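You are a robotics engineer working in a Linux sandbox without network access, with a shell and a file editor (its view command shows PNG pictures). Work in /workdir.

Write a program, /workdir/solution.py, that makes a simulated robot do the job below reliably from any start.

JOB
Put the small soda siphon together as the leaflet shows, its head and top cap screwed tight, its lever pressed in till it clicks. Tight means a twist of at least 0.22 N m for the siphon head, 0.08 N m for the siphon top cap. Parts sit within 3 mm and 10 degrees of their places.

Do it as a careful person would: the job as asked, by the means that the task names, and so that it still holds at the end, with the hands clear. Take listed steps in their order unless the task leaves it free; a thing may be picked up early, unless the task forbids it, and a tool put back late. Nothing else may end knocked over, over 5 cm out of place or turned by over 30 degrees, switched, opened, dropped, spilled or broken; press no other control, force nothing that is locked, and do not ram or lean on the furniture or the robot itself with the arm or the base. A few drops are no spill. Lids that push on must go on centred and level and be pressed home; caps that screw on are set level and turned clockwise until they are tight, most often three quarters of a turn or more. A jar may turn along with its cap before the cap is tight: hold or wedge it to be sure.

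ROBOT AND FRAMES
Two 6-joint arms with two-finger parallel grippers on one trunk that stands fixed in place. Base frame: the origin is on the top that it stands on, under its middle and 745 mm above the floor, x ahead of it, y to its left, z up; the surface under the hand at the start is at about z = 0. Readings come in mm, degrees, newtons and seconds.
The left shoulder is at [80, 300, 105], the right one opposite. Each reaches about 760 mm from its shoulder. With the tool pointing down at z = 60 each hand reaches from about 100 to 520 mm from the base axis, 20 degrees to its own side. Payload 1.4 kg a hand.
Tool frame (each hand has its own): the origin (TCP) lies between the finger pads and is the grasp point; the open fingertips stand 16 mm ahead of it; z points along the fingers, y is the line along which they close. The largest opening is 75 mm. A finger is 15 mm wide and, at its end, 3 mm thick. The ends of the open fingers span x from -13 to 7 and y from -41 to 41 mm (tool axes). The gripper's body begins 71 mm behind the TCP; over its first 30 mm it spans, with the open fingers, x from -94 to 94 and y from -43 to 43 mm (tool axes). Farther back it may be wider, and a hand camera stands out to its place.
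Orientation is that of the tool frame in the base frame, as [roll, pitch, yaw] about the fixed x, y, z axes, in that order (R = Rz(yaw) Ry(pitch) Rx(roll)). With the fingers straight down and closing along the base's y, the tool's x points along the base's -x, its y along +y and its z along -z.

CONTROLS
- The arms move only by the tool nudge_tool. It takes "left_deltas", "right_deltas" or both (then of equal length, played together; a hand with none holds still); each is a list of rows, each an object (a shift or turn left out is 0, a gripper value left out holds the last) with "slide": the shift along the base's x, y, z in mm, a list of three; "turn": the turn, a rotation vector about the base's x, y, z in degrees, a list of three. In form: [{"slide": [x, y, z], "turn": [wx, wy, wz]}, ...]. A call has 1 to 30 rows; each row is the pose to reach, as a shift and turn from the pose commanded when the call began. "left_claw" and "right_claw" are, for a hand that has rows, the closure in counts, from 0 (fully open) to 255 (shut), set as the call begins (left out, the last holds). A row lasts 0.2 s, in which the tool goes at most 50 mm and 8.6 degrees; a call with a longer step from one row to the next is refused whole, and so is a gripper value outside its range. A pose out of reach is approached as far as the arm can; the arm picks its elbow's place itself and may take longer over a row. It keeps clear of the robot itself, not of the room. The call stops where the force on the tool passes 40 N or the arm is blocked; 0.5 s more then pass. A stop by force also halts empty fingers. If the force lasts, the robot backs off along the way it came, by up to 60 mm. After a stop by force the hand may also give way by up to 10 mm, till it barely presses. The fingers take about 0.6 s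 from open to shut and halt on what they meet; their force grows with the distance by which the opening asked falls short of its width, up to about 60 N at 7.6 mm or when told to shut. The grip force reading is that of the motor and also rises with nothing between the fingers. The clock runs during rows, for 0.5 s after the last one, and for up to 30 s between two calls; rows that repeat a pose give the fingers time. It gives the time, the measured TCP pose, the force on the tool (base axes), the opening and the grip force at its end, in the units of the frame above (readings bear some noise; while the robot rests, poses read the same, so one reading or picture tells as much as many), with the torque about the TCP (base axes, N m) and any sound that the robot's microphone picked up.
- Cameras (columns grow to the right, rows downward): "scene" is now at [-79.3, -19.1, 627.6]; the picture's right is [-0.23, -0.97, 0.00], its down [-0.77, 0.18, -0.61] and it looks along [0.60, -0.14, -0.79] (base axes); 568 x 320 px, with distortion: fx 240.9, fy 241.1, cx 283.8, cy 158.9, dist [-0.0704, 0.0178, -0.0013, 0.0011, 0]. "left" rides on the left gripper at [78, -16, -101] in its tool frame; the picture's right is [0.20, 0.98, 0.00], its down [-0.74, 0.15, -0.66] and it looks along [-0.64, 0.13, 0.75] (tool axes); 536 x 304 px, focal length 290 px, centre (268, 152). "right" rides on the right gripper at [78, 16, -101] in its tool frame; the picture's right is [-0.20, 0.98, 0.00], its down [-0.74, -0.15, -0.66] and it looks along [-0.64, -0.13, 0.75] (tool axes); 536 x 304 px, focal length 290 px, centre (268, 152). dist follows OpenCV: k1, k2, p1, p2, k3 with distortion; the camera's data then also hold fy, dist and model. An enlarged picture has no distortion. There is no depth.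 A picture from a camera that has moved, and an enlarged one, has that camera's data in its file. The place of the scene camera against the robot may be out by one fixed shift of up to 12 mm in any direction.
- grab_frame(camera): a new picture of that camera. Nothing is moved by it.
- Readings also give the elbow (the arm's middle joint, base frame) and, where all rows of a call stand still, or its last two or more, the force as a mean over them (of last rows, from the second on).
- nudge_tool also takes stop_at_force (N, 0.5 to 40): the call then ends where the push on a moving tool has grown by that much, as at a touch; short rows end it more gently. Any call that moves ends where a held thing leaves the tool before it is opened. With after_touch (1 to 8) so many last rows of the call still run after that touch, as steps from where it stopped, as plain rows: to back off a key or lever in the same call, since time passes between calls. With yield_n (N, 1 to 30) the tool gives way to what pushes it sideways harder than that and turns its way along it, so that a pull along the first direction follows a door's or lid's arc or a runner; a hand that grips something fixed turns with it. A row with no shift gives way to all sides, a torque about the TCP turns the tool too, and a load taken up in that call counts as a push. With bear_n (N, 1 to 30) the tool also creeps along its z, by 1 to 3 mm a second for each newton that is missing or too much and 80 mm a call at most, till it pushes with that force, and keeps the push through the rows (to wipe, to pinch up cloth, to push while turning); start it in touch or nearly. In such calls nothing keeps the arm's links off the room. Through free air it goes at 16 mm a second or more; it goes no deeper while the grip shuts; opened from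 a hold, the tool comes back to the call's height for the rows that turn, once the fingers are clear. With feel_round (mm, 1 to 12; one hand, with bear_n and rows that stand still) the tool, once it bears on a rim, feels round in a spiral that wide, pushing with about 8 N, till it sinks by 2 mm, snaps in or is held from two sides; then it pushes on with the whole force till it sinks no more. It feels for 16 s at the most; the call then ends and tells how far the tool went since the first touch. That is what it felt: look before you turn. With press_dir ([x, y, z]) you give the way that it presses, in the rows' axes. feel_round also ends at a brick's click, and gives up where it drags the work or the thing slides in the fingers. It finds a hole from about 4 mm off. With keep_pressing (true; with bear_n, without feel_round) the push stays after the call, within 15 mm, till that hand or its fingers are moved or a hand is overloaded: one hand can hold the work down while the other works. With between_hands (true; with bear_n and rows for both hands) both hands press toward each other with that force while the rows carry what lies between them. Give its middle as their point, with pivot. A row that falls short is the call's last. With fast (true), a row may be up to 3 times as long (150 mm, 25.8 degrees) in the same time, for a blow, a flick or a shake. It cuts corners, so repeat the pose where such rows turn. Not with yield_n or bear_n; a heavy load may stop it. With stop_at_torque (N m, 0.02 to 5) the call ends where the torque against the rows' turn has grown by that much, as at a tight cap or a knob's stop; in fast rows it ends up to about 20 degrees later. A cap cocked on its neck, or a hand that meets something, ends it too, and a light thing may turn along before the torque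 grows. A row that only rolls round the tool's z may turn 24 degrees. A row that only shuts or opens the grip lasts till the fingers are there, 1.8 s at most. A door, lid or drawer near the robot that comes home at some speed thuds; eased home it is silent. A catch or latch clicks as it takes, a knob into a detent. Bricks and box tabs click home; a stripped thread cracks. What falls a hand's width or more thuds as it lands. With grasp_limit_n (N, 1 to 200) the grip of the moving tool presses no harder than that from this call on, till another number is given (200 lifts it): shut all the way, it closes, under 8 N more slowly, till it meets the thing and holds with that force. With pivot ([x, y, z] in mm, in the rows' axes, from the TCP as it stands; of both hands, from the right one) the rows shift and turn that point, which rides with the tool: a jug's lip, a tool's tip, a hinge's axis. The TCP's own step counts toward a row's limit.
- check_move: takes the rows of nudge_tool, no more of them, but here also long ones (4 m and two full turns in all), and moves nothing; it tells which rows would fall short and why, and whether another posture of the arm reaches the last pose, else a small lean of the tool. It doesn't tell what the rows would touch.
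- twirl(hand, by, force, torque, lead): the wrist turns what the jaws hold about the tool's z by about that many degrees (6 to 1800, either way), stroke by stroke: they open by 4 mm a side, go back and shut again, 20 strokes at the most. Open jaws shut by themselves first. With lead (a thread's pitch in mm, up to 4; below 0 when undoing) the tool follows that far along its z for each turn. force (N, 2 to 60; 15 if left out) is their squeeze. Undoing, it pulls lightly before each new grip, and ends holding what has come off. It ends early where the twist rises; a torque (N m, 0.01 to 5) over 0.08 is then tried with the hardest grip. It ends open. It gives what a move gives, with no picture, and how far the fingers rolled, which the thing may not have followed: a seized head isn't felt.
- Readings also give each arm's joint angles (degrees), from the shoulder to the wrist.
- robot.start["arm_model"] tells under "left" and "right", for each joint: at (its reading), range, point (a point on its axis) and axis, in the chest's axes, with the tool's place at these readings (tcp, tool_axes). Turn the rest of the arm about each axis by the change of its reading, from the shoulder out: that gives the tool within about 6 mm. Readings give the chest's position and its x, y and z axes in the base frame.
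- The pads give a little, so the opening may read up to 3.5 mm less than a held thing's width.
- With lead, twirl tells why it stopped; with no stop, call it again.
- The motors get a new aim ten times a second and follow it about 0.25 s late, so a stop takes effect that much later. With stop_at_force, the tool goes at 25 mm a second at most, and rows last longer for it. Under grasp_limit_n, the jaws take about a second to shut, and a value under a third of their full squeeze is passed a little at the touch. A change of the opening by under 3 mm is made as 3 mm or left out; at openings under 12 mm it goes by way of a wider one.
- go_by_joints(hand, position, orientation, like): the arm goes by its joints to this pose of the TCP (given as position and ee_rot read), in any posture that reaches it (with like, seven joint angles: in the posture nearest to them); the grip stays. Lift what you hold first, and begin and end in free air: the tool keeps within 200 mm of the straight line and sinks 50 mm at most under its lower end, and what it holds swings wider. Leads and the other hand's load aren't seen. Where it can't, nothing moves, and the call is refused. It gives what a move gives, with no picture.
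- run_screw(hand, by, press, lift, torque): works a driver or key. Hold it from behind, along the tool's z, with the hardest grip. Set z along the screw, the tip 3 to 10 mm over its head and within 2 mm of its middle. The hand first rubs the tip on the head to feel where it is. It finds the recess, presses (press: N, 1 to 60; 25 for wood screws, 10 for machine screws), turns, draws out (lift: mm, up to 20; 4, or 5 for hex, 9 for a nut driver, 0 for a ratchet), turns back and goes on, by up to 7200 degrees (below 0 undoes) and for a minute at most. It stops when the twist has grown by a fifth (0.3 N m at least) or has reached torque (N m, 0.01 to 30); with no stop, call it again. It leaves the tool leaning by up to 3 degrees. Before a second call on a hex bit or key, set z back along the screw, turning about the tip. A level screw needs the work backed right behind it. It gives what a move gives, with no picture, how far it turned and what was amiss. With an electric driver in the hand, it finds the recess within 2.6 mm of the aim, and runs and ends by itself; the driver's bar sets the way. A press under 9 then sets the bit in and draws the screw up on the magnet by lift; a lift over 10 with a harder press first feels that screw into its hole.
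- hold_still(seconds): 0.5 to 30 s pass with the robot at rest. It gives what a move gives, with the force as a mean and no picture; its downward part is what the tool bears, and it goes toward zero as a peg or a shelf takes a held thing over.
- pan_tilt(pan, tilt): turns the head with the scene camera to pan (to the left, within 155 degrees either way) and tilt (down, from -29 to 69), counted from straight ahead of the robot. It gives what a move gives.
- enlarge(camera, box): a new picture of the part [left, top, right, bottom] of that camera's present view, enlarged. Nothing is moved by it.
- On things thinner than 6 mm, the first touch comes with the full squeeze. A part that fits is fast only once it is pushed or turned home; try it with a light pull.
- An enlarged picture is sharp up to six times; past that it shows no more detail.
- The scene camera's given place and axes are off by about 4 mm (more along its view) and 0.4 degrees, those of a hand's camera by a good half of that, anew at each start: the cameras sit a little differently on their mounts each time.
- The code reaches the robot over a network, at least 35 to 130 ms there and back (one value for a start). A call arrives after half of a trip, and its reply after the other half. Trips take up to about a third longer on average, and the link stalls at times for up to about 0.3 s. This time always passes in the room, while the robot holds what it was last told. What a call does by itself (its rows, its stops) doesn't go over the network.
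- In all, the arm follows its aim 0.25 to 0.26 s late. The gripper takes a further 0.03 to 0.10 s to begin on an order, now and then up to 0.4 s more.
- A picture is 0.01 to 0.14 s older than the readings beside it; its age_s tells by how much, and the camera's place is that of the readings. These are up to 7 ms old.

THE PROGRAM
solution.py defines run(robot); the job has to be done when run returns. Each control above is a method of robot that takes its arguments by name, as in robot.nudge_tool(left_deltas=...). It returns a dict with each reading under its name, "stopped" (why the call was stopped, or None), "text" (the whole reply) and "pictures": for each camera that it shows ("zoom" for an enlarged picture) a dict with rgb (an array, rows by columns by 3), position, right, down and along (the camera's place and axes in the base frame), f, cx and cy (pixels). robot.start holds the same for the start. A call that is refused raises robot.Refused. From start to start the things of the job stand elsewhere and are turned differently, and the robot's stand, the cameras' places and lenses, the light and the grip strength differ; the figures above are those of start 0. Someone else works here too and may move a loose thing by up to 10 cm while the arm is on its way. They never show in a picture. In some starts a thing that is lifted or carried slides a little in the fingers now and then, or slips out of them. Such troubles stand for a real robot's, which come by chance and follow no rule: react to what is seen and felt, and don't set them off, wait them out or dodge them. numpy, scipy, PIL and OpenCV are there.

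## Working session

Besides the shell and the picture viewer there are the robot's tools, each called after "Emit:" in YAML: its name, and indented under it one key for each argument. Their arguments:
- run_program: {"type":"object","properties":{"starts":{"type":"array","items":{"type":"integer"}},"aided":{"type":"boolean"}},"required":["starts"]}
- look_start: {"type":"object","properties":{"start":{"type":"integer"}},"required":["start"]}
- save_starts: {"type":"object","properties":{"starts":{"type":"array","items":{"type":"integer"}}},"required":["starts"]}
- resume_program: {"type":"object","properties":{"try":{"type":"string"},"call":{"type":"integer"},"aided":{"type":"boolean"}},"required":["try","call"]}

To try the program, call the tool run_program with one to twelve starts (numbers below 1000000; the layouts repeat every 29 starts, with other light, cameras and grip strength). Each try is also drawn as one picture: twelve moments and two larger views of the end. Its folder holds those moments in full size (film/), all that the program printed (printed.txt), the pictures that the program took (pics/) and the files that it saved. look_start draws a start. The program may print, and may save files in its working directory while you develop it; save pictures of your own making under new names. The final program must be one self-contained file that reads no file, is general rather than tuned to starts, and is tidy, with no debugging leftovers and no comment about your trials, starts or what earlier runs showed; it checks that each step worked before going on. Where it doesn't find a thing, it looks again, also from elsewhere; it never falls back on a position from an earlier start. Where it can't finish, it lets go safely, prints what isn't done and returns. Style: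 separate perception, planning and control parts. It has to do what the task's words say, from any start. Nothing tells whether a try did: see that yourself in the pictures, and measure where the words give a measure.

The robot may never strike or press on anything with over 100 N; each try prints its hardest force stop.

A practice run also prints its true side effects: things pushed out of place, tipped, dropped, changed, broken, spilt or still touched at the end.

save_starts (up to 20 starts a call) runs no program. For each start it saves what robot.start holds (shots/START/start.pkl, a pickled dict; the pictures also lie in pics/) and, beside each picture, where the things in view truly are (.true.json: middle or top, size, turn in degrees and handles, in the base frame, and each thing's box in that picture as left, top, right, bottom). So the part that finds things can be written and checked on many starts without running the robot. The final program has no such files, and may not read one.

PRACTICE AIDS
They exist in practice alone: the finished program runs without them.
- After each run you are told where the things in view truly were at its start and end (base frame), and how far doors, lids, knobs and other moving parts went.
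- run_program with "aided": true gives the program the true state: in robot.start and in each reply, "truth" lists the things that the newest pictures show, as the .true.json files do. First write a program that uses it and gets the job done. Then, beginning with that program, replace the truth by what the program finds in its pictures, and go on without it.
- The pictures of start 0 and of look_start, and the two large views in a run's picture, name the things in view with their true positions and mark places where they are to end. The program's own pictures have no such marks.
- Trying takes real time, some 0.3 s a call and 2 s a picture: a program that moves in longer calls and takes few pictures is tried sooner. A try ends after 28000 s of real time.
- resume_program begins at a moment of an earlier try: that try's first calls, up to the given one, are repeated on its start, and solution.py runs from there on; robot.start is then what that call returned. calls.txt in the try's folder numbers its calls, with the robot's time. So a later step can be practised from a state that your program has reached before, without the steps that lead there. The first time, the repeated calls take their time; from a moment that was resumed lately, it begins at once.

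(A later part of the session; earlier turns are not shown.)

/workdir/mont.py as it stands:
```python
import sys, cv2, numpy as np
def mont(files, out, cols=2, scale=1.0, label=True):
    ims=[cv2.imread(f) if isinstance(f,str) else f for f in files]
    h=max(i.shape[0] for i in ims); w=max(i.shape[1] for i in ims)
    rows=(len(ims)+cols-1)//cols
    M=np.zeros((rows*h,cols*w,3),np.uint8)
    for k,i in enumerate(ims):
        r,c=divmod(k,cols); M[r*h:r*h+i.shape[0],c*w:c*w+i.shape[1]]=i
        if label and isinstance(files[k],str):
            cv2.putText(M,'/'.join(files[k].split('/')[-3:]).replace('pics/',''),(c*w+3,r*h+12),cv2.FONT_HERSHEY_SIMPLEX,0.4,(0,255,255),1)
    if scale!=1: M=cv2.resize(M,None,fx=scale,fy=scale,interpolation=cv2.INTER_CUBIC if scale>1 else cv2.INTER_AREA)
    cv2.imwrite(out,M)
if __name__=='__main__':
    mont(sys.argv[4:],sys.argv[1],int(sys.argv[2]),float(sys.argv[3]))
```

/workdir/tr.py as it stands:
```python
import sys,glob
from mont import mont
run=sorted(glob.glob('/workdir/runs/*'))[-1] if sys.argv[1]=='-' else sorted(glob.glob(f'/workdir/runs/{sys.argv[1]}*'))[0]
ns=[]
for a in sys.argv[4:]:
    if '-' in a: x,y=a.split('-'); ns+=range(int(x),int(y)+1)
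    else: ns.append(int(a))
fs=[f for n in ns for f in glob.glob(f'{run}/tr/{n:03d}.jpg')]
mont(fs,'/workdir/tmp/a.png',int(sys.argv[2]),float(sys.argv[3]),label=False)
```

Emit:
run_program:
  starts: [165,171,172,173,174,175]

```text
start 165: the program ran to its end; ended at 1079 s after 785 calls; force stops 0; side effects: none; picture: runs/089_start165/film.png
truly, at the start (base frame, mm): small siphon bottle middle [273.0, 159.0, 93.0], turned -41.0 degrees; neck seal middle [410.0, -53.0, 6.0], turned 22.0 degrees; dip tube middle [402.0, 305.0, 100.0], turned -102.0 degrees; valve plunger middle [270.0, -241.0, 19.0], turned 26.0 degrees; valve spring middle [464.0, 130.0, 8.0], turned 53.0 degrees; siphon head middle [404.0, 56.0, 13.0], turned 100.0 degrees; siphon lever middle [431.0, -164.0, 7.0], turned -79.0 degrees; siphon top cap middle [482.0, -80.0, 14.0], turned 104.0 degrees; tube stand middle [403.0, 306.0, 25.0], turned -102.0 degrees; siphon leaflet middle [572.0, 466.0, 133.0], turned -89.0 degrees; bicarbonate box middle [655.0, -470.0, 85.0], turned -100.0 degrees
truly, at the end (base frame, mm): small siphon bottle middle [265.0, -9.0, 93.0], turned 160.0 degrees; dip tube middle [264.0, -9.0, 113.0], turned 43.0 degrees; siphon head middle [276.0, 7.0, 202.0], turned -125.0 degrees; siphon lever middle [250.0, -31.0, 225.0], turned -125.0 degrees; siphon top cap middle [265.0, -9.0, 238.0], turned 131.0 degrees
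The siphon is put together.

start 171: the program ran to its end; ended at 1091 s after 729 calls; force stops 0; side effects: none; picture: runs/089_start171/film.png
truly, at the start (base frame, mm): small siphon bottle middle [240.0, -13.0, 93.0], turned 113.0 degrees; neck seal middle [396.0, -48.0, 6.0], turned 126.0 degrees; dip tube middle [336.0, 180.0, 100.0], turned -152.0 degrees; valve plunger middle [237.0, 97.0, 19.0], turned -83.0 degrees; valve spring middle [124.0, 5.0, 8.0], turned -95.0 degrees; siphon head middle [185.0, 249.0, 13.0], turned -126.0 degrees; siphon lever middle [227.0, -125.0, 7.0], turned 129.0 degrees; siphon top cap middle [142.0, -104.0, 14.0], turned 135.0 degrees; tube stand middle [336.0, 180.0, 25.0], turned -152.0 degrees; bicarbonate box middle [131.0, -513.0, 85.0], turned -145.0 degrees; siphon leaflet middle [700.0, 153.0, 133.0], turned -135.0 degrees
truly, at the end (base frame, mm): small siphon bottle middle [240.0, -16.0, 93.0], turned 113.0 degrees; siphon head middle [226.0, -30.0, 202.0], turned 47.0 degrees; siphon lever middle [258.0, 3.0, 225.0], turned 46.0 degrees; siphon top cap middle [240.0, -16.0, 238.0], turned 87.0 degrees
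The siphon is put together.

start 172: the program ran to its end; ended at 1347 s after 896 calls; force stops 0; side effects: none; picture: runs/089_start172/film.png
truly, at the start (base frame, mm): small siphon bottle middle [18.0, 543.0, 93.0], turned -30.0 degrees; dip tube middle [231.0, 565.0, 100.0], turned -102.0 degrees; valve plunger middle [-12.0, 292.0, 19.0], turned 95.0 degrees; valve spring middle [228.0, 143.0, 8.0], turned -40.0 degrees; siphon head middle [198.0, 436.0, 13.0], turned 134.0 degrees; siphon lever middle [242.0, 206.0, 7.0], turned -37.0 degrees; siphon top cap middle [154.0, 218.0, 14.0], turned -70.0 degrees; bicarbonate box middle [505.0, -220.0, 85.0], turned -100.0 degrees; tube stand middle [231.0, 564.0, 25.0], turned -102.0 degrees; siphon leaflet middle [433.0, 685.0, 133.0], turned -89.0 degrees
truly, at the end (base frame, mm): small siphon bottle middle [301.0, -2.0, 93.0], turned -179.0 degrees; neck seal middle [301.0, -2.0, 184.0], turned 108.0 degrees; dip tube middle [301.0, -2.0, 113.0], turned 166.0 degrees; siphon head middle [293.0, -20.0, 202.0], turned 67.0 degrees; siphon lever middle [311.0, 22.0, 225.0], turned 67.0 degrees; siphon top cap middle [301.0, -2.0, 238.0], turned -143.0 degrees
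The siphon is put together.

start 173: the program ran to its end; ended at 1185 s after 814 calls; force stops 0; side effects: none; picture: runs/089_start173/film.png
truly, at the start (base frame, mm): small siphon bottle middle [300.0, -47.0, 93.0], turned 64.0 degrees; neck seal middle [246.0, 70.0, 6.0], turned -71.0 degrees; dip tube middle [392.0, 293.0, 100.0], turned -107.0 degrees; valve plunger middle [64.0, -139.0, 19.0], turned 133.0 degrees; valve spring middle [107.0, 52.0, 8.0], turned -12.0 degrees; siphon head middle [345.0, 99.0, 13.0], turned -55.0 degrees; siphon lever middle [198.0, 31.0, 7.0], turned 143.0 degrees; siphon top cap middle [307.0, -183.0, 14.0], turned 71.0 degrees; tube stand middle [392.0, 293.0, 25.0], turned -107.0 degrees; bicarbonate box middle [131.0, -513.0, 85.0], turned -145.0 degrees; siphon leaflet middle [716.0, 141.0, 133.0], turned -142.0 degrees
truly, at the end (base frame, mm): small siphon bottle middle [278.0, -56.0, 93.0], turned 155.0 degrees; valve spring middle [277.0, -56.0, 231.0], turned -80.0 degrees; siphon head middle [288.0, -72.0, 202.0], turned 123.0 degrees; siphon lever middle [263.0, -34.0, 225.0], turned 124.0 degrees; siphon top cap middle [278.0, -56.0, 238.0], turned 110.0 degrees
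Trouble: the lever is not where it was
The siphon is put together.

start 174: the program ran to its end; ended at 1156 s after 797 calls; force stops 0; side effects: none; picture: runs/089_start174/film.png
truly, at the start (base frame, mm): small siphon bottle middle [331.0, 57.0, 93.0], turned 171.0 degrees; neck seal middle [259.0, 216.0, 6.0], turned -167.0 degrees; dip tube middle [496.0, -14.0, 100.0], turned -170.0 degrees; valve plunger middle [358.0, -58.0, 19.0], turned -108.0 degrees; valve spring middle [438.0, -229.0, 8.0], turned 137.0 degrees; siphon head middle [396.0, -142.0, 13.0], turned -134.0 degrees; siphon lever middle [205.0, -148.0, 7.0], turned -41.0 degrees; siphon top cap middle [224.0, -15.0, 14.0], turned 165.0 degrees; tube stand middle [496.0, -14.0, 25.0], turned -170.0 degrees; siphon leaflet middle [755.0, -280.0, 133.0], turned -178.0 degrees
truly, at the end (base frame, mm): small siphon bottle middle [328.0, 60.0, 93.0], turned -18.0 degrees; valve plunger middle [328.0, 60.0, 224.0], turned 64.0 degrees; valve spring middle [328.0, 60.0, 231.0], turned -179.0 degrees; siphon head middle [312.0, 71.0, 202.0], turned -33.0 degrees; siphon lever middle [351.0, 46.0, 225.0], turned -32.0 degrees; siphon top cap middle [328.0, 60.0, 238.0], turned -161.0 degrees
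The siphon is put together.

start 175: the program ran to its end; ended at 1155 s after 820 calls; force stops 0; side effects: none; picture: runs/089_start175/film.png
truly, at the start (base frame, mm): small siphon bottle middle [364.0, 47.0, 93.0], turned 119.0 degrees; neck seal middle [264.0, 236.0, 6.0], turned 165.0 degrees; dip tube middle [538.0, 289.0, 100.0], turned -151.0 degrees; valve plunger middle [452.0, 220.0, 19.0], turned 121.0 degrees; valve spring middle [410.0, 189.0, 8.0], turned 52.0 degrees; siphon head middle [404.0, 478.0, 13.0], turned 156.0 degrees; siphon lever middle [178.0, -65.0, 7.0], turned 13.0 degrees; siphon top cap middle [109.0, 50.0, 14.0], turned -165.0 degrees; tube stand middle [538.0, 289.0, 25.0], turned -151.0 degrees; bicarbonate box middle [202.0, -442.0, 85.0], turned -145.0 degrees; siphon leaflet middle [784.0, 206.0, 133.0], turned -140.0 degrees
truly, at the end (base frame, mm): small siphon bottle middle [364.0, 42.0, 93.0], turned -77.0 degrees; valve plunger middle [363.0, 41.0, 224.0], turned -104.0 degrees; valve spring middle [363.0, 41.0, 231.0], turned 28.0 degrees; siphon head middle [347.0, 52.0, 202.0], turned -31.0 degrees; siphon lever middle [386.0, 28.0, 225.0], turned -32.0 degrees; siphon top cap middle [364.0, 42.0, 238.0], turned -58.0 degrees
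  STOPPED 178 stopped in row 9 (left hand): the held thing left the tool; the commanded pose is now the measur
Trouble: the left hand was stopped: stopped in row 9 (left hand): the held thing left the tool; the commanded 
The siphon is put together.
```

```bash
cd /workdir && for d in runs/089*; do echo $d $(grep -E "sight tube" $d/out.txt | awk '{print $2":"$5}'); done; python3 tr.py 089_start165 3 0.65 $(grep -E "(sight|inspect) tube" runs/089_start165/out.txt | awk '{print $2}')
```

```text
runs/089_start165 41:0.41 42:0.56 43:0.57
runs/089_start171 33:0.60 34:0.60 35:0.69
runs/089_start172 54:0.79 55:0.60 56:0.65
runs/089_start173 34:0.71 35:0.53 36:0.62
runs/089_start174 36:0.75 37:0.59 38:0.66
runs/089_start175 40:0.77 41:0.66 42:0.60
```

View /workdir/tmp/a.png

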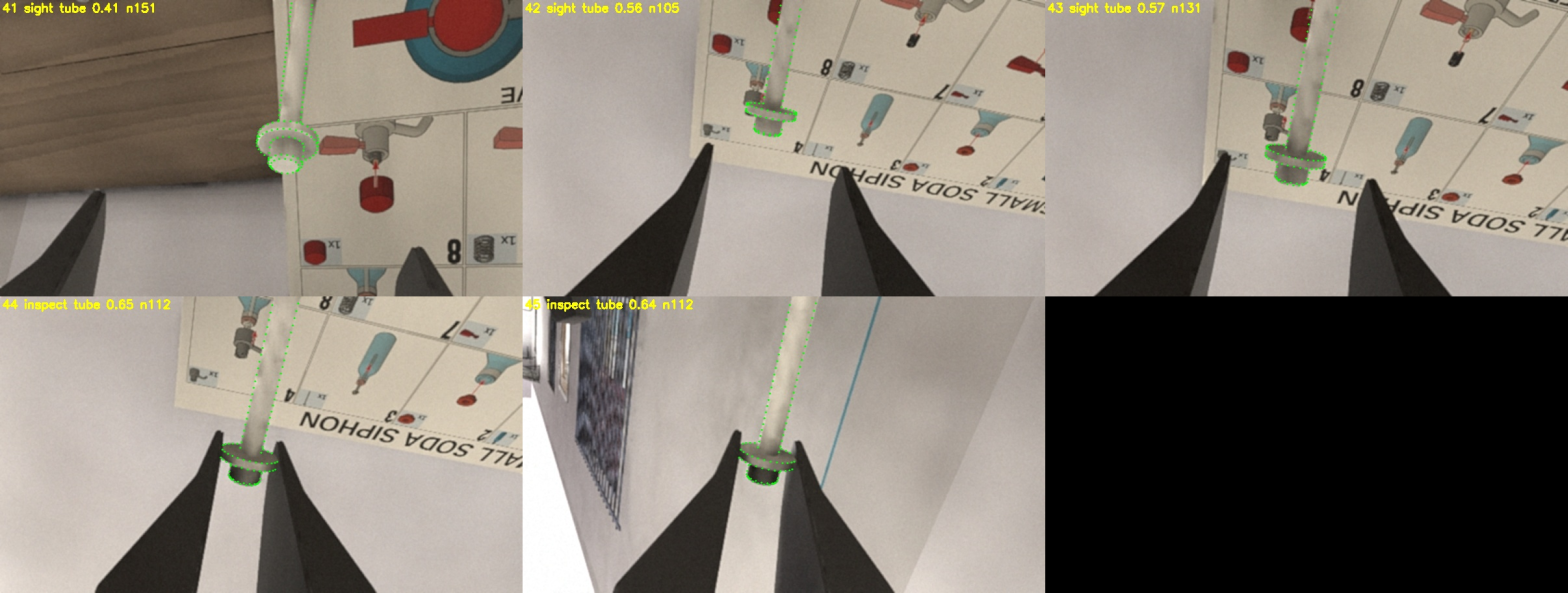

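Emit:
run_program:
  starts: [176,177,178,179,180,181,182,183,184,185,186,187]

```text
start 176: the program ran to its end; ended at 1047 s after 748 calls; force stops 0; side effects: none; picture: runs/090_start176/film.png
truly, at the start (base frame, mm): small siphon bottle middle [200.0, 26.0, 93.0], turned -77.0 degrees; neck seal middle [355.0, 370.0, 6.0], turned 173.0 degrees; dip tube middle [390.0, 261.0, 100.0], turned -54.0 degrees; valve plunger middle [315.0, -205.0, 19.0], turned 25.0 degrees; valve spring middle [357.0, -39.0, 8.0], turned 14.0 degrees; siphon head middle [233.0, 130.0, 13.0], turned 17.0 degrees; siphon lever middle [455.0, -92.0, 7.0], turned 84.0 degrees; siphon top cap middle [484.0, -216.0, 14.0], turned 53.0 degrees; tube stand middle [390.0, 261.0, 25.0], turned -54.0 degrees; bicarbonate box middle [655.0, -470.0, 85.0], turned -100.0 degrees; siphon leaflet middle [595.0, 448.0, 133.0], turned -93.0 degrees
truly, at the end (base frame, mm): small siphon bottle middle [203.0, 26.0, 93.0], turned -78.0 degrees; dip tube middle [202.0, 27.0, 113.0], turned -107.0 degrees; siphon head middle [197.0, 8.0, 202.0], turned 74.0 degrees; siphon lever middle [210.0, 52.0, 225.0], turned 73.0 degrees; siphon top cap middle [203.0, 26.0, 238.0], turned 101.0 degrees
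The siphon is put together.

start 177: the program ran to its end; ended at 1053 s after 705 calls; force stops 0; side effects: none; picture: runs/090_start177/film.png
truly, at the start (base frame, mm): small siphon bottle middle [108.0, -132.0, 93.0], turned 127.0 degrees; neck seal middle [374.0, 27.0, 6.0], turned 121.0 degrees; dip tube middle [330.0, 127.0, 100.0], turned -85.0 degrees; valve plunger middle [141.0, -236.0, 19.0], turned -140.0 degrees; siphon head middle [199.0, 248.0, 13.0], turned -7.0 degrees; siphon lever middle [487.0, -218.0, 7.0], turned 26.0 degrees; siphon top cap middle [252.0, -361.0, 14.0], turned -132.0 degrees; siphon leaflet middle [557.0, 363.0, 133.0], turned -95.0 degrees; tube stand middle [330.0, 127.0, 25.0], turned -85.0 degrees; bicarbonate box middle [605.0, -520.0, 85.0], turned -100.0 degrees
truly, at the end (base frame, mm): small siphon bottle middle [237.0, -17.0, 93.0], turned 151.0 degrees; valve plunger middle [237.0, -17.0, 224.0], turned -48.0 degrees; siphon head middle [221.0, -29.0, 202.0], turned 36.0 degrees; siphon lever middle [258.0, -2.0, 225.0], turned 36.0 degrees; siphon top cap middle [237.0, -17.0, 238.0], turned -23.0 degrees
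The siphon is put together.

start 178: the program ran to its end; ended at 1120 s after 793 calls; force stops 0; side effects: none; picture: runs/090_start178/film.png
truly, at the start (base frame, mm): small siphon bottle middle [398.0, 102.0, 93.0], turned -142.0 degrees; neck seal middle [269.0, 227.0, 6.0], turned 7.0 degrees; dip tube middle [354.0, 214.0, 100.0], turned -89.0 degrees; valve plunger middle [239.0, -321.0, 19.0], turned 56.0 degrees; valve spring middle [490.0, -188.0, 8.0], turned 49.0 degrees; siphon head middle [170.0, 158.0, 13.0], turned 104.0 degrees; siphon lever middle [279.0, -166.0, 7.0], turned 132.0 degrees; siphon top cap middle [347.0, -316.0, 14.0], turned -4.0 degrees; tube stand middle [354.0, 214.0, 25.0], turned -89.0 degrees; siphon leaflet middle [568.0, 384.0, 133.0], turned -95.0 degrees; bicarbonate box middle [605.0, -520.0, 85.0], turned -100.0 degrees
truly, at the end (base frame, mm): small siphon bottle middle [321.0, -12.0, 93.0], turned -56.0 degrees; valve spring middle [321.0, -11.0, 231.0], turned 79.0 degrees; siphon head middle [334.0, -26.0, 202.0], turned 133.0 degrees; siphon lever middle [303.0, 8.0, 225.0], turned 133.0 degrees; siphon top cap middle [321.0, -12.0, 238.0], turned 44.0 degrees
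The siphon is put together.

start 179: the program ran to its end; ended at 1162 s after 792 calls; force stops 0; side effects: none; picture: runs/090_start179/film.png
truly, at the start (base frame, mm): small siphon bottle middle [169.0, 5.0, 93.0], turned -61.0 degrees; neck seal middle [322.0, 168.0, 6.0], turned 125.0 degrees; dip tube middle [414.0, 214.0, 100.0], turned -134.0 degrees; valve plunger middle [486.0, 60.0, 19.0], turned 80.0 degrees; valve spring middle [336.0, 62.0, 8.0], turned -166.0 degrees; siphon head middle [530.0, 236.0, 13.0], turned 139.0 degrees; siphon top cap middle [156.0, -136.0, 14.0], turned -74.0 degrees; tube stand middle [414.0, 214.0, 25.0], turned -134.0 degrees; bicarbonate box middle [166.0, -477.0, 85.0], turned -145.0 degrees; siphon leaflet middle [740.0, 160.0, 133.0], turned -130.0 degrees
truly, at the end (base frame, mm): small siphon bottle middle [376.0, -67.0, 93.0], turned 111.0 degrees; siphon head middle [391.0, -54.0, 202.0], turned -139.0 degrees; siphon lever middle [356.0, -84.0, 225.0], turned -138.0 degrees; siphon top cap middle [376.0, -67.0, 238.0], turned -153.0 degrees
Trouble: the lever is not where it was
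The siphon is put together.

start 180: the program ran to its end; ended at 1188 s after 842 calls; force stops 0; side effects: none; picture: runs/090_start180/film.png
truly, at the start (base frame, mm): small siphon bottle middle [151.0, -130.0, 93.0], turned -81.0 degrees; neck seal middle [411.0, -178.0, 6.0], turned -106.0 degrees; dip tube middle [599.0, 18.0, 100.0], turned -166.0 degrees; valve plunger middle [236.0, 26.0, 19.0], turned 125.0 degrees; siphon head middle [393.0, 83.0, 15.0], turned -18.0 degrees; siphon lever middle [308.0, -4.0, 7.0], turned 167.0 degrees; siphon top cap middle [348.0, -144.0, 14.0], turned 90.0 degrees; siphon leaflet middle [727.0, -274.0, 133.0], turned 179.0 degrees; tube stand middle [599.0, 18.0, 25.0], turned -166.0 degrees
truly, at the end (base frame, mm): small siphon bottle middle [272.0, 101.0, 93.0], turned 57.0 degrees; siphon head middle [287.0, 89.0, 202.0], turned 141.0 degrees; siphon lever middle [252.0, 118.0, 225.0], turned 141.0 degrees; siphon top cap middle [272.0, 101.0, 238.0], turned 119.0 degrees
The siphon is put together.

start 181: the program ran to its end; ended at 1064 s after 733 calls; force stops 0; side effects: none; picture: runs/090_start181/film.png
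truly, at the start (base frame, mm): small siphon bottle middle [246.0, 1.0, 93.0], turned -82.0 degrees; neck seal middle [450.0, 348.0, 6.0], turned 110.0 degrees; dip tube middle [382.0, 203.0, 100.0], turned -102.0 degrees; valve plunger middle [185.0, 119.0, 19.0], turned 19.0 degrees; siphon head middle [240.0, 308.0, 13.0], turned 0.0 degrees; siphon lever middle [33.0, -181.0, 7.0], turned -145.0 degrees; siphon top cap middle [282.0, 130.0, 14.0], turned 159.0 degrees; tube stand middle [382.0, 203.0, 25.0], turned -102.0 degrees; siphon leaflet middle [655.0, 146.0, 133.0], turned -136.0 degrees; bicarbonate box middle [95.0, -477.0, 85.0], turned -145.0 degrees
truly, at the end (base frame, mm): small siphon bottle middle [240.0, -2.0, 93.0], turned 128.0 degrees; siphon head middle [248.0, 16.0, 202.0], turned -115.0 degrees; siphon lever middle [229.0, -26.0, 225.0], turned -115.0 degrees; siphon top cap middle [240.0, -2.0, 238.0], turned 128.0 degrees
The siphon is put together.

start 182: the program ran to its end; ended at 1123 s after 778 calls; force stops 0; side effects: none; picture: runs/090_start182/film.png
truly, at the start (base frame, mm): small siphon bottle middle [295.0, 97.0, 93.0], turned 96.0 degrees; neck seal middle [389.0, 161.0, 6.0], turned -148.0 degrees; dip tube middle [480.0, 331.0, 100.0], turned -122.0 degrees; valve plunger middle [202.0, 11.0, 19.0], turned 123.0 degrees; valve spring middle [435.0, 96.0, 8.0], turned -92.0 degrees; siphon lever middle [293.0, 222.0, 7.0], turned 125.0 degrees; siphon top cap middle [190.0, -95.0, 14.0], turned 103.0 degrees; tube stand middle [480.0, 331.0, 25.0], turned -122.0 degrees; bicarbonate box middle [166.0, -407.0, 85.0], turned -145.0 degrees; siphon leaflet middle [746.0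, 254.0, 133.0], turned -140.0 degrees
truly, at the end (base frame, mm): small siphon bottle middle [298.0, 101.0, 93.0], turned 84.0 degrees; dip tube middle [298.0, 101.0, 113.0], turned 165.0 degrees; siphon head middle [313.0, 88.0, 202.0], turned 141.0 degrees; siphon lever middle [277.0, 117.0, 225.0], turned 142.0 degrees; siphon top cap middle [298.0, 101.0, 238.0], turned 128.0 degrees
The siphon is put together.

start 183: the program ran to its end; ended at 1177 s after 798 calls; force stops 0; side effects: none; picture: runs/090_start183/film.png
truly, at the start (base frame, mm): small siphon bottle middle [394.0, -171.0, 93.0], turned 25.0 degrees; neck seal middle [308.0, 256.0, 6.0], turned -13.0 degrees; dip tube middle [400.0, 276.0, 100.0], turned -121.0 degrees; valve plunger middle [209.0, 181.0, 19.0], turned 4.0 degrees; valve spring middle [379.0, -24.0, 8.0], turned -121.0 degrees; siphon head middle [357.0, 441.0, 13.0], turned -47.0 degrees; siphon lever middle [299.0, -68.0, 7.0], turned 11.0 degrees; siphon top cap middle [402.0, 71.0, 14.0], turned 75.0 degrees; tube stand middle [400.0, 276.0, 25.0], turned -121.0 degrees; siphon leaflet middle [611.0, 387.0, 133.0], turned -85.0 degrees; bicarbonate box middle [655.0, -470.0, 85.0], turned -100.0 degrees
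truly, at the end (base frame, mm): small siphon bottle middle [282.0, 33.0, 93.0], turned -21.0 degrees; neck seal middle [282.0, 32.0, 184.0], turned -116.0 degrees; dip tube middle [283.0, 32.0, 113.0], turned 112.0 degrees; valve spring middle [281.0, 32.0, 231.0], turned -108.0 degrees; siphon head middle [276.0, 14.0, 202.0], turned 71.0 degrees; siphon lever middle [290.0, 58.0, 225.0], turned 71.0 degrees; siphon top cap middle [282.0, 33.0, 238.0], turned 95.0 degrees
Trouble: the seal is not where it was
The siphon is put together.

start 184: the program ran to its end; ended at 1118 s after 786 calls; force stops 0; side effects: none; picture: runs/090_start184/film.png
truly, at the start (base frame, mm): small siphon bottle middle [130.0, -74.0, 93.0], turned -75.0 degrees; neck seal middle [157.0, 166.0, 6.0], turned 84.0 degrees; dip tube middle [335.0, 155.0, 100.0], turned -76.0 degrees; valve plunger middle [185.0, -246.0, 19.0], turned 142.0 degrees; valve spring middle [385.0, -234.0, 8.0], turned 156.0 degrees; siphon head middle [241.0, 282.0, 13.0], turned 96.0 degrees; siphon lever middle [252.0, -229.0, 7.0], turned 139.0 degrees; siphon top cap middle [432.0, 24.0, 14.0], turned -142.0 degrees; tube stand middle [335.0, 154.0, 25.0], turned -76.0 degrees; siphon leaflet middle [521.0, 444.0, 133.0], turned -86.0 degrees; bicarbonate box middle [555.0, -470.0, 85.0], turned -100.0 degrees
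truly, at the end (base frame, mm): small siphon bottle middle [303.0, 2.0, 93.0], turned 126.0 degrees; siphon head middle [313.0, 18.0, 202.0], turned -122.0 degrees; siphon lever middle [289.0, -21.0, 225.0], turned -122.0 degrees; siphon top cap middle [303.0, 2.0, 238.0], turned 7.0 degrees
Trouble: the cap is not where it was
The siphon is put together.

start 185: the program ran to its end; ended at 1172 s after 808 calls; force stops 0; side effects: none; picture: runs/090_start185/film.png
truly, at the start (base frame, mm): small siphon bottle middle [452.0, 345.0, 93.0], turned -132.0 degrees; neck seal middle [284.0, 91.0, 6.0], turned -60.0 degrees; dip tube middle [419.0, 220.0, 100.0], turned -134.0 degrees; valve plunger middle [172.0, -33.0, 19.0], turned -84.0 degrees; valve spring middle [74.0, 88.0, 8.0], turned -76.0 degrees; siphon head middle [339.0, -9.0, 13.0], turned -18.0 degrees; siphon lever middle [177.0, 72.0, 7.0], turned 139.0 degrees; siphon top cap middle [46.0, 150.0, 14.0], turned 135.0 degrees; tube stand middle [419.0, 220.0, 25.0], turned -134.0 degrees; siphon leaflet middle [684.0, 248.0, 133.0], turned -135.0 degrees
truly, at the end (base frame, mm): small siphon bottle middle [243.0, 10.0, 93.0], turned -75.0 degrees; valve plunger middle [244.0, 11.0, 224.0], turned 46.0 degrees; siphon head middle [255.0, -6.0, 202.0], turned 125.0 degrees; siphon lever middle [228.0, 32.0, 225.0], turned 125.0 degrees; siphon top cap middle [243.0, 10.0, 238.0], turned 76.0 degrees
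The siphon is put together.

start 186: the program ran to its end; ended at 1244 s after 839 calls; force stops 0; side effects: none; picture: runs/090_start186/film.png
truly, at the start (base frame, mm): small siphon bottle middle [280.0, 384.0, 93.0], turned 123.0 degrees; neck seal middle [376.0, 67.0, 6.0], turned 14.0 degrees; dip tube middle [537.0, 310.0, 100.0], turned -121.0 degrees; valve plunger middle [282.0, 219.0, 19.0], turned 159.0 degrees; siphon head middle [607.0, 422.0, 13.0], turned -70.0 degrees; siphon lever middle [273.0, 68.0, 7.0], turned -103.0 degrees; siphon top cap middle [234.0, -116.0, 14.0], turned 80.0 degrees; bicarbonate box middle [166.0, -407.0, 85.0], turned -145.0 degrees
truly, at the end (base frame, mm): small siphon bottle middle [335.0, -40.0, 93.0], turned -116.0 degrees; valve plunger middle [335.0, -40.0, 224.0], turned -24.0 degrees; siphon head middle [323.0, -25.0, 202.0], turned -53.0 degrees; siphon lever middle [351.0, -61.0, 225.0], turned -52.0 degrees; siphon top cap middle [335.0, -40.0, 238.0], turned 43.0 degrees
The siphon is put together.

start 187: the program ran to its end; ended at 1195 s after 788 calls; force stops 0; side effects: none; picture: runs/090_start187/film.png
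truly, at the start (base frame, mm): small siphon bottle middle [365.0, -246.0, 93.0], turned -51.0 degrees; neck seal middle [491.0, 67.0, 6.0], turned 74.0 degrees; dip tube middle [364.0, 227.0, 100.0], turned -64.0 degrees; valve plunger middle [404.0, 90.0, 19.0], turned -30.0 degrees; valve spring middle [226.0, 236.0, 8.0], turned -55.0 degrees; siphon head middle [275.0, 354.0, 13.0], turned 107.0 degrees; siphon lever middle [501.0, -61.0, 7.0], turned 110.0 degrees; siphon top cap middle [238.0, 44.0, 14.0], turned 61.0 degrees; tube stand middle [364.0, 227.0, 25.0], turned -57.0 degrees; siphon leaflet middle [576.0, 434.0, 133.0], turned -95.0 degrees; bicarbonate box middle [655.0, -470.0, 85.0], turned -100.0 degrees
truly, at the end (base frame, mm): small siphon bottle middle [362.0, -51.0, 93.0], turned 74.0 degrees; siphon head middle [376.0, -64.0, 202.0], turned 137.0 degrees; siphon lever middle [342.0, -33.0, 225.0], turned 137.0 degrees; siphon top cap middle [362.0, -51.0, 238.0], turned 60.0 degrees
Trouble: the cap is not where it was
The siphon is put together.
```

Emit:
run_program:
  starts: [188,189,190,191,192,193,194,195,196,197,198,199]

```text
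start 188: the program ran to its end; ended at 1235 s after 852 calls; force stops 0; side effects: none; picture: runs/091_start188/film.png
truly, at the start (base frame, mm): small siphon bottle middle [417.0, 292.0, 93.0], turned -160.0 degrees; neck seal middle [333.0, 125.0, 6.0], turned -100.0 degrees; dip tube middle [493.0, 188.0, 100.0], turned -133.0 degrees; valve plunger middle [181.0, 175.0, 19.0], turned 179.0 degrees; siphon head middle [214.0, 116.0, 13.0], turned -120.0 degrees; siphon lever middle [238.0, -293.0, 7.0], turned -36.0 degrees; siphon top cap middle [267.0, 14.0, 14.0], turned 83.0 degrees; tube stand middle [492.0, 188.0, 25.0], turned -133.0 degrees; bicarbonate box middle [131.0, -513.0, 85.0], turned -145.0 degrees; siphon leaflet middle [717.0, 110.0, 133.0], turned -134.0 degrees
truly, at the end (base frame, mm): small siphon bottle middle [394.0, -25.0, 93.0], turned 67.0 degrees; siphon head middle [380.0, -39.0, 202.0], turned 46.0 degrees; siphon lever middle [412.0, -6.0, 225.0], turned 47.0 degrees; siphon top cap middle [394.0, -25.0, 238.0], turned 57.0 degrees
The siphon is put together.

start 189: the program ran to its end; ended at 1144 s after 762 calls; force stops 0; side effects: none; picture: runs/091_start189/film.png
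truly, at the start (base frame, mm): small siphon bottle middle [478.0, -17.0, 93.0], turned -20.0 degrees; neck seal middle [219.0, 100.0, 6.0], turned -179.0 degrees; dip tube middle [407.0, 160.0, 100.0], turned -113.0 degrees; valve plunger middle [174.0, -135.0, 19.0], turned 61.0 degrees; valve spring middle [324.0, -139.0, 8.0], turned 79.0 degrees; siphon head middle [132.0, 83.0, 15.0], turned 166.0 degrees; siphon lever middle [349.0, -91.0, 7.0], turned 28.0 degrees; siphon top cap middle [517.0, -291.0, 14.0], turned -64.0 degrees; tube stand middle [407.0, 160.0, 25.0], turned -113.0 degrees; siphon leaflet middle [599.0, 345.0, 133.0], turned -90.0 degrees; bicarbonate box middle [655.0, -570.0, 85.0], turned -100.0 degrees
truly, at the end (base frame, mm): small siphon bottle middle [321.0, 17.0, 93.0], turned -82.0 degrees; siphon head middle [313.0, -1.0, 202.0], turned 68.0 degrees; siphon lever middle [331.0, 41.0, 225.0], turned 67.0 degrees; siphon top cap middle [321.0, 17.0, 238.0], turned -18.0 degrees
The siphon is put together.

start 190: the program ran to its end; ended at 1156 s after 797 calls; force stops 0; side effects: none; picture: runs/091_start190/film.png
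truly, at the start (base frame, mm): small siphon bottle middle [323.0, 197.0, 93.0], turned -128.0 degrees; neck seal middle [272.0, 43.0, 6.0], turned 24.0 degrees; dip tube middle [498.0, 232.0, 100.0], turned -124.0 degrees; valve plunger middle [134.0, -66.0, 19.0], turned -100.0 degrees; siphon head middle [387.0, 112.0, 13.0], turned -23.0 degrees; siphon lever middle [330.0, -3.0, 7.0], turned -93.0 degrees; siphon top cap middle [175.0, 212.0, 14.0], turned -61.0 degrees; tube stand middle [498.0, 231.0, 25.0], turned -124.0 degrees; bicarbonate box middle [202.0, -442.0, 85.0], turned -145.0 degrees; siphon leaflet middle [757.0, 158.0, 133.0], turned -138.0 degrees
truly, at the end (base frame, mm): small siphon bottle middle [275.0, -98.0, 93.0], turned 120.0 degrees; valve plunger middle [275.0, -97.0, 224.0], turned 107.0 degrees; valve spring middle [275.0, -97.0, 231.0], turned -90.0 degrees; siphon head middle [264.0, -82.0, 202.0], turned -56.0 degrees; siphon lever middle [291.0, -119.0, 225.0], turned -55.0 degrees; siphon top cap middle [275.0, -98.0, 238.0], turned -155.0 degrees; bicarbonate box middle [202.0, -442.0, 85.0], turned -145.0 degrees
The siphon is put together.

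start 191: the program ran to its end; ended at 1199 s after 856 calls; force stops 0; side effects: none; picture: runs/091_start191/film.png
truly, at the start (base frame, mm): small siphon bottle middle [227.0, -68.0, 93.0], turned 108.0 degrees; neck seal middle [145.0, 149.0, 6.0], turned 93.0 degrees; dip tube middle [511.0, 277.0, 100.0], turned -117.0 degrees; valve plunger middle [442.0, 171.0, 19.0], turned -73.0 degrees; valve spring middle [417.0, 216.0, 8.0], turned -77.0 degrees; siphon head middle [427.0, 51.0, 13.0], turned -64.0 degrees; siphon lever middle [304.0, -175.0, 7.0], turned 153.0 degrees; siphon top cap middle [69.0, -141.0, 14.0], turned -30.0 degrees; tube stand middle [509.0, 277.0, 25.0], turned -117.0 degrees; bicarbonate box middle [202.0, -442.0, 85.0], turned -145.0 degrees; siphon leaflet middle [772.0, 198.0, 133.0], turned -142.0 degrees
truly, at the end (base frame, mm): small siphon bottle middle [223.0, -69.0, 93.0], turned 107.0 degrees; siphon head middle [206.0, -78.0, 202.0], turned 28.0 degrees; siphon lever middle [247.0, -57.0, 225.0], turned 27.0 degrees; siphon top cap middle [223.0, -69.0, 238.0], turned -54.0 degrees; bicarbonate box middle [202.0, -442.0, 85.0], turned -145.0 degrees
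  STOPPED 543 left hand out of reach, approached as far as the arm can: row 4 (row 4: the arm would meet the r
Trouble: the left hand was stopped: left hand out of reach, approached as far as the arm can: row 4 (row 4: th
Trouble: the left hand is held back
Trouble: the left hand fell short of its goal
  STOPPED 588 left hand out of reach, approached as far as the arm can: row 3 (row 3: the arm would meet the r
Trouble: the left hand was stopped: left hand out of reach, approached as far as the arm can: row 3 (row 3: th
The siphon is put together.

start 192: the program ran to its end; ended at 1175 s after 805 calls; force stops 0; side effects: none; picture: runs/091_start192/film.png
truly, at the start (base frame, mm): small siphon bottle middle [465.0, 88.0, 93.0], turned 34.0 degrees; neck seal middle [588.0, 380.0, 6.0], turned -28.0 degrees; dip tube middle [398.0, 282.0, 100.0], turned -166.0 degrees; valve plunger middle [284.0, 205.0, 19.0], turned 76.0 degrees; siphon head middle [483.0, 372.0, 13.0], turned -150.0 degrees; siphon lever middle [335.0, -14.0, 7.0], turned 155.0 degrees; siphon top cap middle [211.0, -63.0, 14.0], turned -5.0 degrees; tube stand middle [398.0, 282.0, 25.0], turned -166.0 degrees; bicarbonate box middle [237.0, -407.0, 85.0], turned -145.0 degrees; siphon leaflet middle [792.0, 239.0, 133.0], turned -136.0 degrees
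truly, at the end (base frame, mm): small siphon bottle middle [374.0, 59.0, 93.0], turned 108.0 degrees; siphon head middle [392.0, 49.0, 202.0], turned 151.0 degrees; siphon lever middle [351.0, 71.0, 225.0], turned 151.0 degrees; siphon top cap middle [374.0, 59.0, 238.0], turned 10.0 degrees; bicarbonate box middle [237.0, -407.0, 85.0], turned -145.0 degrees
  STOPPED 50 stopped in row 6 (right hand): the held thing left the tool; the commanded pose is now the measur
Trouble: the right hand was stopped: stopped in row 6 (right hand): the held thing left the tool; the commande
The siphon is put together.

start 193: the program ran to its end; ended at 1269 s after 907 calls; force stops 0; side effects: none; picture: runs/091_start193/film.png
truly, at the start (base frame, mm): small siphon bottle middle [412.0, 40.0, 93.0], turned -171.0 degrees; neck seal middle [288.0, 285.0, 6.0], turned -92.0 degrees; dip tube middle [433.0, 312.0, 100.0], turned -159.0 degrees; valve plunger middle [47.0, 129.0, 19.0], turned -36.0 degrees; siphon head middle [538.0, 408.0, 13.0], turned -111.0 degrees; siphon lever middle [255.0, 227.0, 7.0], turned -85.0 degrees; siphon top cap middle [325.0, -51.0, 14.0], turned 160.0 degrees; tube stand middle [434.0, 313.0, 25.0], turned -159.0 degrees; bicarbonate box middle [166.0, -407.0, 85.0], turned -145.0 degrees; siphon leaflet middle [719.0, 250.0, 133.0], turned -133.0 degrees
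truly, at the end (base frame, mm): small siphon bottle middle [415.0, 37.0, 93.0], turned -4.0 degrees; siphon head middle [429.0, 51.0, 202.0], turned -136.0 degrees; siphon lever middle [396.0, 18.0, 225.0], turned -135.0 degrees; siphon top cap middle [415.0, 37.0, 238.0], turned 167.0 degrees
Trouble: the head has left the hand
  STOPPED 507 stopped in row 4 (right hand): the arm was blocked; the commanded pose is now the measured one
Trouble: the right hand was stopped: stopped in row 4 (right hand): the arm was blocked; the commanded pose is
Trouble: the right hand fell short of its goal
Trouble: the lever cannot be fitted as it is held
  STOPPED 615 right hand out of reach, approached as far as the arm can: row 6 (row 6: the arm would meet the 
Trouble: the right hand was stopped: right hand out of reach, approached as far as the arm can: row 6 (row 6: 
The siphon is put together.

start 194: the program ran to its end; ended at 1088 s after 761 calls; force stops 0; side effects: none; picture: runs/091_start194/film.png
truly, at the start (base frame, mm): small siphon bottle middle [273.0, 159.0, 93.0], turned -41.0 degrees; neck seal middle [410.0, -53.0, 6.0], turned 22.0 degrees; dip tube middle [402.0, 305.0, 100.0], turned -102.0 degrees; valve plunger middle [270.0, -241.0, 19.0], turned 26.0 degrees; valve spring middle [464.0, 130.0, 8.0], turned 53.0 degrees; siphon head middle [404.0, 56.0, 13.0], turned 100.0 degrees; siphon lever middle [431.0, -164.0, 7.0], turned -79.0 degrees; siphon top cap middle [482.0, -80.0, 14.0], turned 104.0 degrees; tube stand middle [403.0, 306.0, 25.0], turned -102.0 degrees; siphon leaflet middle [572.0, 466.0, 133.0], turned -89.0 degrees; bicarbonate box middle [655.0, -470.0, 85.0], turned -100.0 degrees
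truly, at the end (base frame, mm): small siphon bottle middle [260.0, -5.0, 93.0], turned 160.0 degrees; valve spring middle [260.0, -5.0, 231.0], turned -10.0 degrees; siphon head middle [271.0, 11.0, 202.0], turned -123.0 degrees; siphon lever middle [245.0, -27.0, 225.0], turned -124.0 degrees; siphon top cap middle [260.0, -5.0, 238.0], turned 124.0 degrees
Trouble: the spring is not where it was
The siphon is put together.

start 195: the program ran to its end; ended at 1506 s after 1143 calls; force stops 0; side effects: none; picture: runs/091_start195/film.png
truly, at the start (base frame, mm): small siphon bottle middle [324.0, 60.0, 93.0], turned -26.0 degrees; neck seal middle [468.0, 97.0, 6.0], turned -73.0 degrees; dip tube middle [360.0, 367.0, 100.0], turned -112.0 degrees; valve plunger middle [333.0, 138.0, 19.0], turned -95.0 degrees; valve spring middle [191.0, 124.0, 8.0], turned 66.0 degrees; siphon head middle [186.0, 458.0, 13.0], turned -55.0 degrees; siphon lever middle [353.0, -161.0, 7.0], turned 124.0 degrees; siphon top cap middle [358.0, 208.0, 14.0], turned 174.0 degrees; tube stand middle [360.0, 367.0, 25.0], turned -112.0 degrees; siphon leaflet middle [595.0, 441.0, 133.0], turned -99.0 degrees; bicarbonate box middle [655.0, -370.0, 85.0], turned -100.0 degrees
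truly, at the end (base frame, mm): small siphon bottle middle [324.0, 61.0, 93.0], turned -30.0 degrees; siphon head middle [341.0, 51.0, 202.0], turned 149.0 degrees; siphon lever middle [301.0, 75.0, 225.0], turned 150.0 degrees; siphon top cap middle [324.0, 61.0, 238.0], turned 159.0 degrees
Trouble: the tube is not where it was
Trouble: the tube is not where it was
Trouble: the tube is not where it was
  STOPPED 186 stopped in row 5 (right hand): the held thing left the tool; the commanded pose is now the measu
Trouble: the right hand was stopped: stopped in row 5 (right hand): the held thing left the tool; the commande
  STOPPED 779 stopped in row 4 (left hand): the held thing left the tool; the commanded pose is now the measur
Trouble: the left hand was stopped: stopped in row 4 (left hand): the held thing left the tool; the commanded 
Trouble: the left hand is held back
Trouble: the left hand is held back
Trouble: the left hand is held back
Trouble: the left hand is held back
Trouble: the left hand is held back
Trouble: the left hand is held back
Trouble: the left hand is held back
Trouble: the left hand is held back
Trouble: the left hand is held back
Trouble: the left hand is held back
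Trouble: the left hand is held back
Not done: screw the cap tight; take the hands clear

start 196: the program ran to its end; ended at 1064 s after 760 calls; force stops 0; side effects: none; picture: runs/091_start196/film.png
truly, at the start (base frame, mm): small siphon bottle middle [258.0, 44.0, 93.0], turned 41.0 degrees; neck seal middle [586.0, 244.0, 6.0], turned -163.0 degrees; dip tube middle [422.0, 163.0, 100.0], turned -140.0 degrees; valve plunger middle [335.0, 111.0, 19.0], turned -24.0 degrees; siphon head middle [328.0, 276.0, 13.0], turned 138.0 degrees; siphon lever middle [114.0, 9.0, 7.0], turned 72.0 degrees; siphon top cap middle [208.0, 164.0, 14.0], turned 69.0 degrees; tube stand middle [422.0, 163.0, 25.0], turned -140.0 degrees; bicarbonate box middle [166.0, -477.0, 85.0], turned -145.0 degrees; siphon leaflet middle [811.0, 195.0, 133.0], turned -134.0 degrees
truly, at the end (base frame, mm): small siphon bottle middle [264.0, 46.0, 93.0], turned 136.0 degrees; neck seal middle [263.0, 46.0, 184.0], turned -109.0 degrees; siphon head middle [278.0, 33.0, 202.0], turned 139.0 degrees; siphon lever middle [244.0, 64.0, 225.0], turned 139.0 degrees; siphon top cap middle [264.0, 46.0, 238.0], turned 71.0 degrees
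The siphon is put together.

start 197: the program ran to its end; ended at 1308 s after 852 calls; force stops 0; side effects: none; picture: runs/091_start197/film.png
truly, at the start (base frame, mm): small siphon bottle middle [200.0, 196.0, 93.0], turned -138.0 degrees; neck seal middle [261.0, 348.0, 6.0], turned 164.0 degrees; dip tube middle [207.0, 557.0, 100.0], turned -56.0 degrees; valve plunger middle [-14.0, 274.0, 19.0], turned 176.0 degrees; siphon head middle [-39.0, 611.0, 13.0], turned -57.0 degrees; siphon lever middle [243.0, 39.0, 7.0], turned -21.0 degrees; siphon top cap middle [365.0, 68.0, 14.0], turned -12.0 degrees; bicarbonate box middle [505.0, -220.0, 85.0], turned -100.0 degrees; siphon leaflet middle [424.0, 621.0, 133.0], turned -87.0 degrees; tube stand middle [207.0, 557.0, 25.0], turned -56.0 degrees
truly, at the end (base frame, mm): small siphon bottle middle [291.0, -46.0, 93.0], turned -168.0 degrees; siphon head middle [277.0, -59.0, 202.0], turned 41.0 degrees; siphon lever middle [311.0, -28.0, 225.0], turned 42.0 degrees; siphon top cap middle [291.0, -46.0, 238.0], turned -37.0 degrees
Trouble: there is no way to grip the head
The siphon is put together.

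start 198: the program ran to its end; ended at 1058 s after 718 calls; force stops 0; side effects: none; picture: runs/091_start198/film.png
truly, at the start (base frame, mm): small siphon bottle middle [344.0, -41.0, 93.0], turned -79.0 degrees; neck seal middle [243.0, 87.0, 6.0], turned 143.0 degrees; dip tube middle [455.0, -111.0, 100.0], turned -173.0 degrees; valve plunger middle [384.0, -121.0, 19.0], turned -107.0 degrees; valve spring middle [359.0, 125.0, 8.0], turned 156.0 degrees; siphon head middle [422.0, 65.0, 13.0], turned 79.0 degrees; siphon lever middle [277.0, 32.0, 7.0], turned -167.0 degrees; siphon top cap middle [148.0, -111.0, 14.0], turned 95.0 degrees; tube stand middle [455.0, -111.0, 25.0], turned -173.0 degrees; siphon leaflet middle [743.0, -301.0, 133.0], turned -180.0 degrees
truly, at the end (base frame, mm): small siphon bottle middle [331.0, -47.0, 93.0], turned 99.0 degrees; siphon head middle [342.0, -31.0, 202.0], turned -127.0 degrees; siphon lever middle [315.0, -68.0, 225.0], turned -127.0 degrees; siphon top cap middle [331.0, -47.0, 238.0], turned 121.0 degrees
The siphon is put together.

start 199: the program ran to its end; ended at 1109 s after 748 calls; force stops 0; side effects: none; picture: runs/091_start199/film.png
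truly, at the start (base frame, mm): small siphon bottle middle [409.0, 18.0, 93.0], turned -104.0 degrees; neck seal middle [350.0, -102.0, 6.0], turned -158.0 degrees; dip tube middle [301.0, 168.0, 100.0], turned -77.0 degrees; valve plunger middle [173.0, -74.0, 19.0], turned -165.0 degrees; valve spring middle [413.0, -191.0, 8.0], turned -129.0 degrees; siphon head middle [376.0, 323.0, 13.0], turned 71.0 degrees; siphon lever middle [236.0, -154.0, 7.0], turned 15.0 degrees; siphon top cap middle [553.0, -313.0, 14.0], turned 151.0 degrees; tube stand middle [301.0, 168.0, 25.0], turned -77.0 degrees; siphon leaflet middle [616.0, 265.0, 133.0], turned -91.0 degrees; bicarbonate box middle [655.0, -570.0, 85.0], turned -100.0 degrees
truly, at the end (base frame, mm): small siphon bottle middle [296.0, -44.0, 93.0], turned -126.0 degrees; siphon head middle [281.0, -56.0, 202.0], turned 38.0 degrees; siphon lever middle [317.0, -28.0, 225.0], turned 39.0 degrees; siphon top cap middle [296.0, -44.0, 238.0], turned -167.0 degrees
Trouble: the lever is not where it was
The siphon is put together.
```

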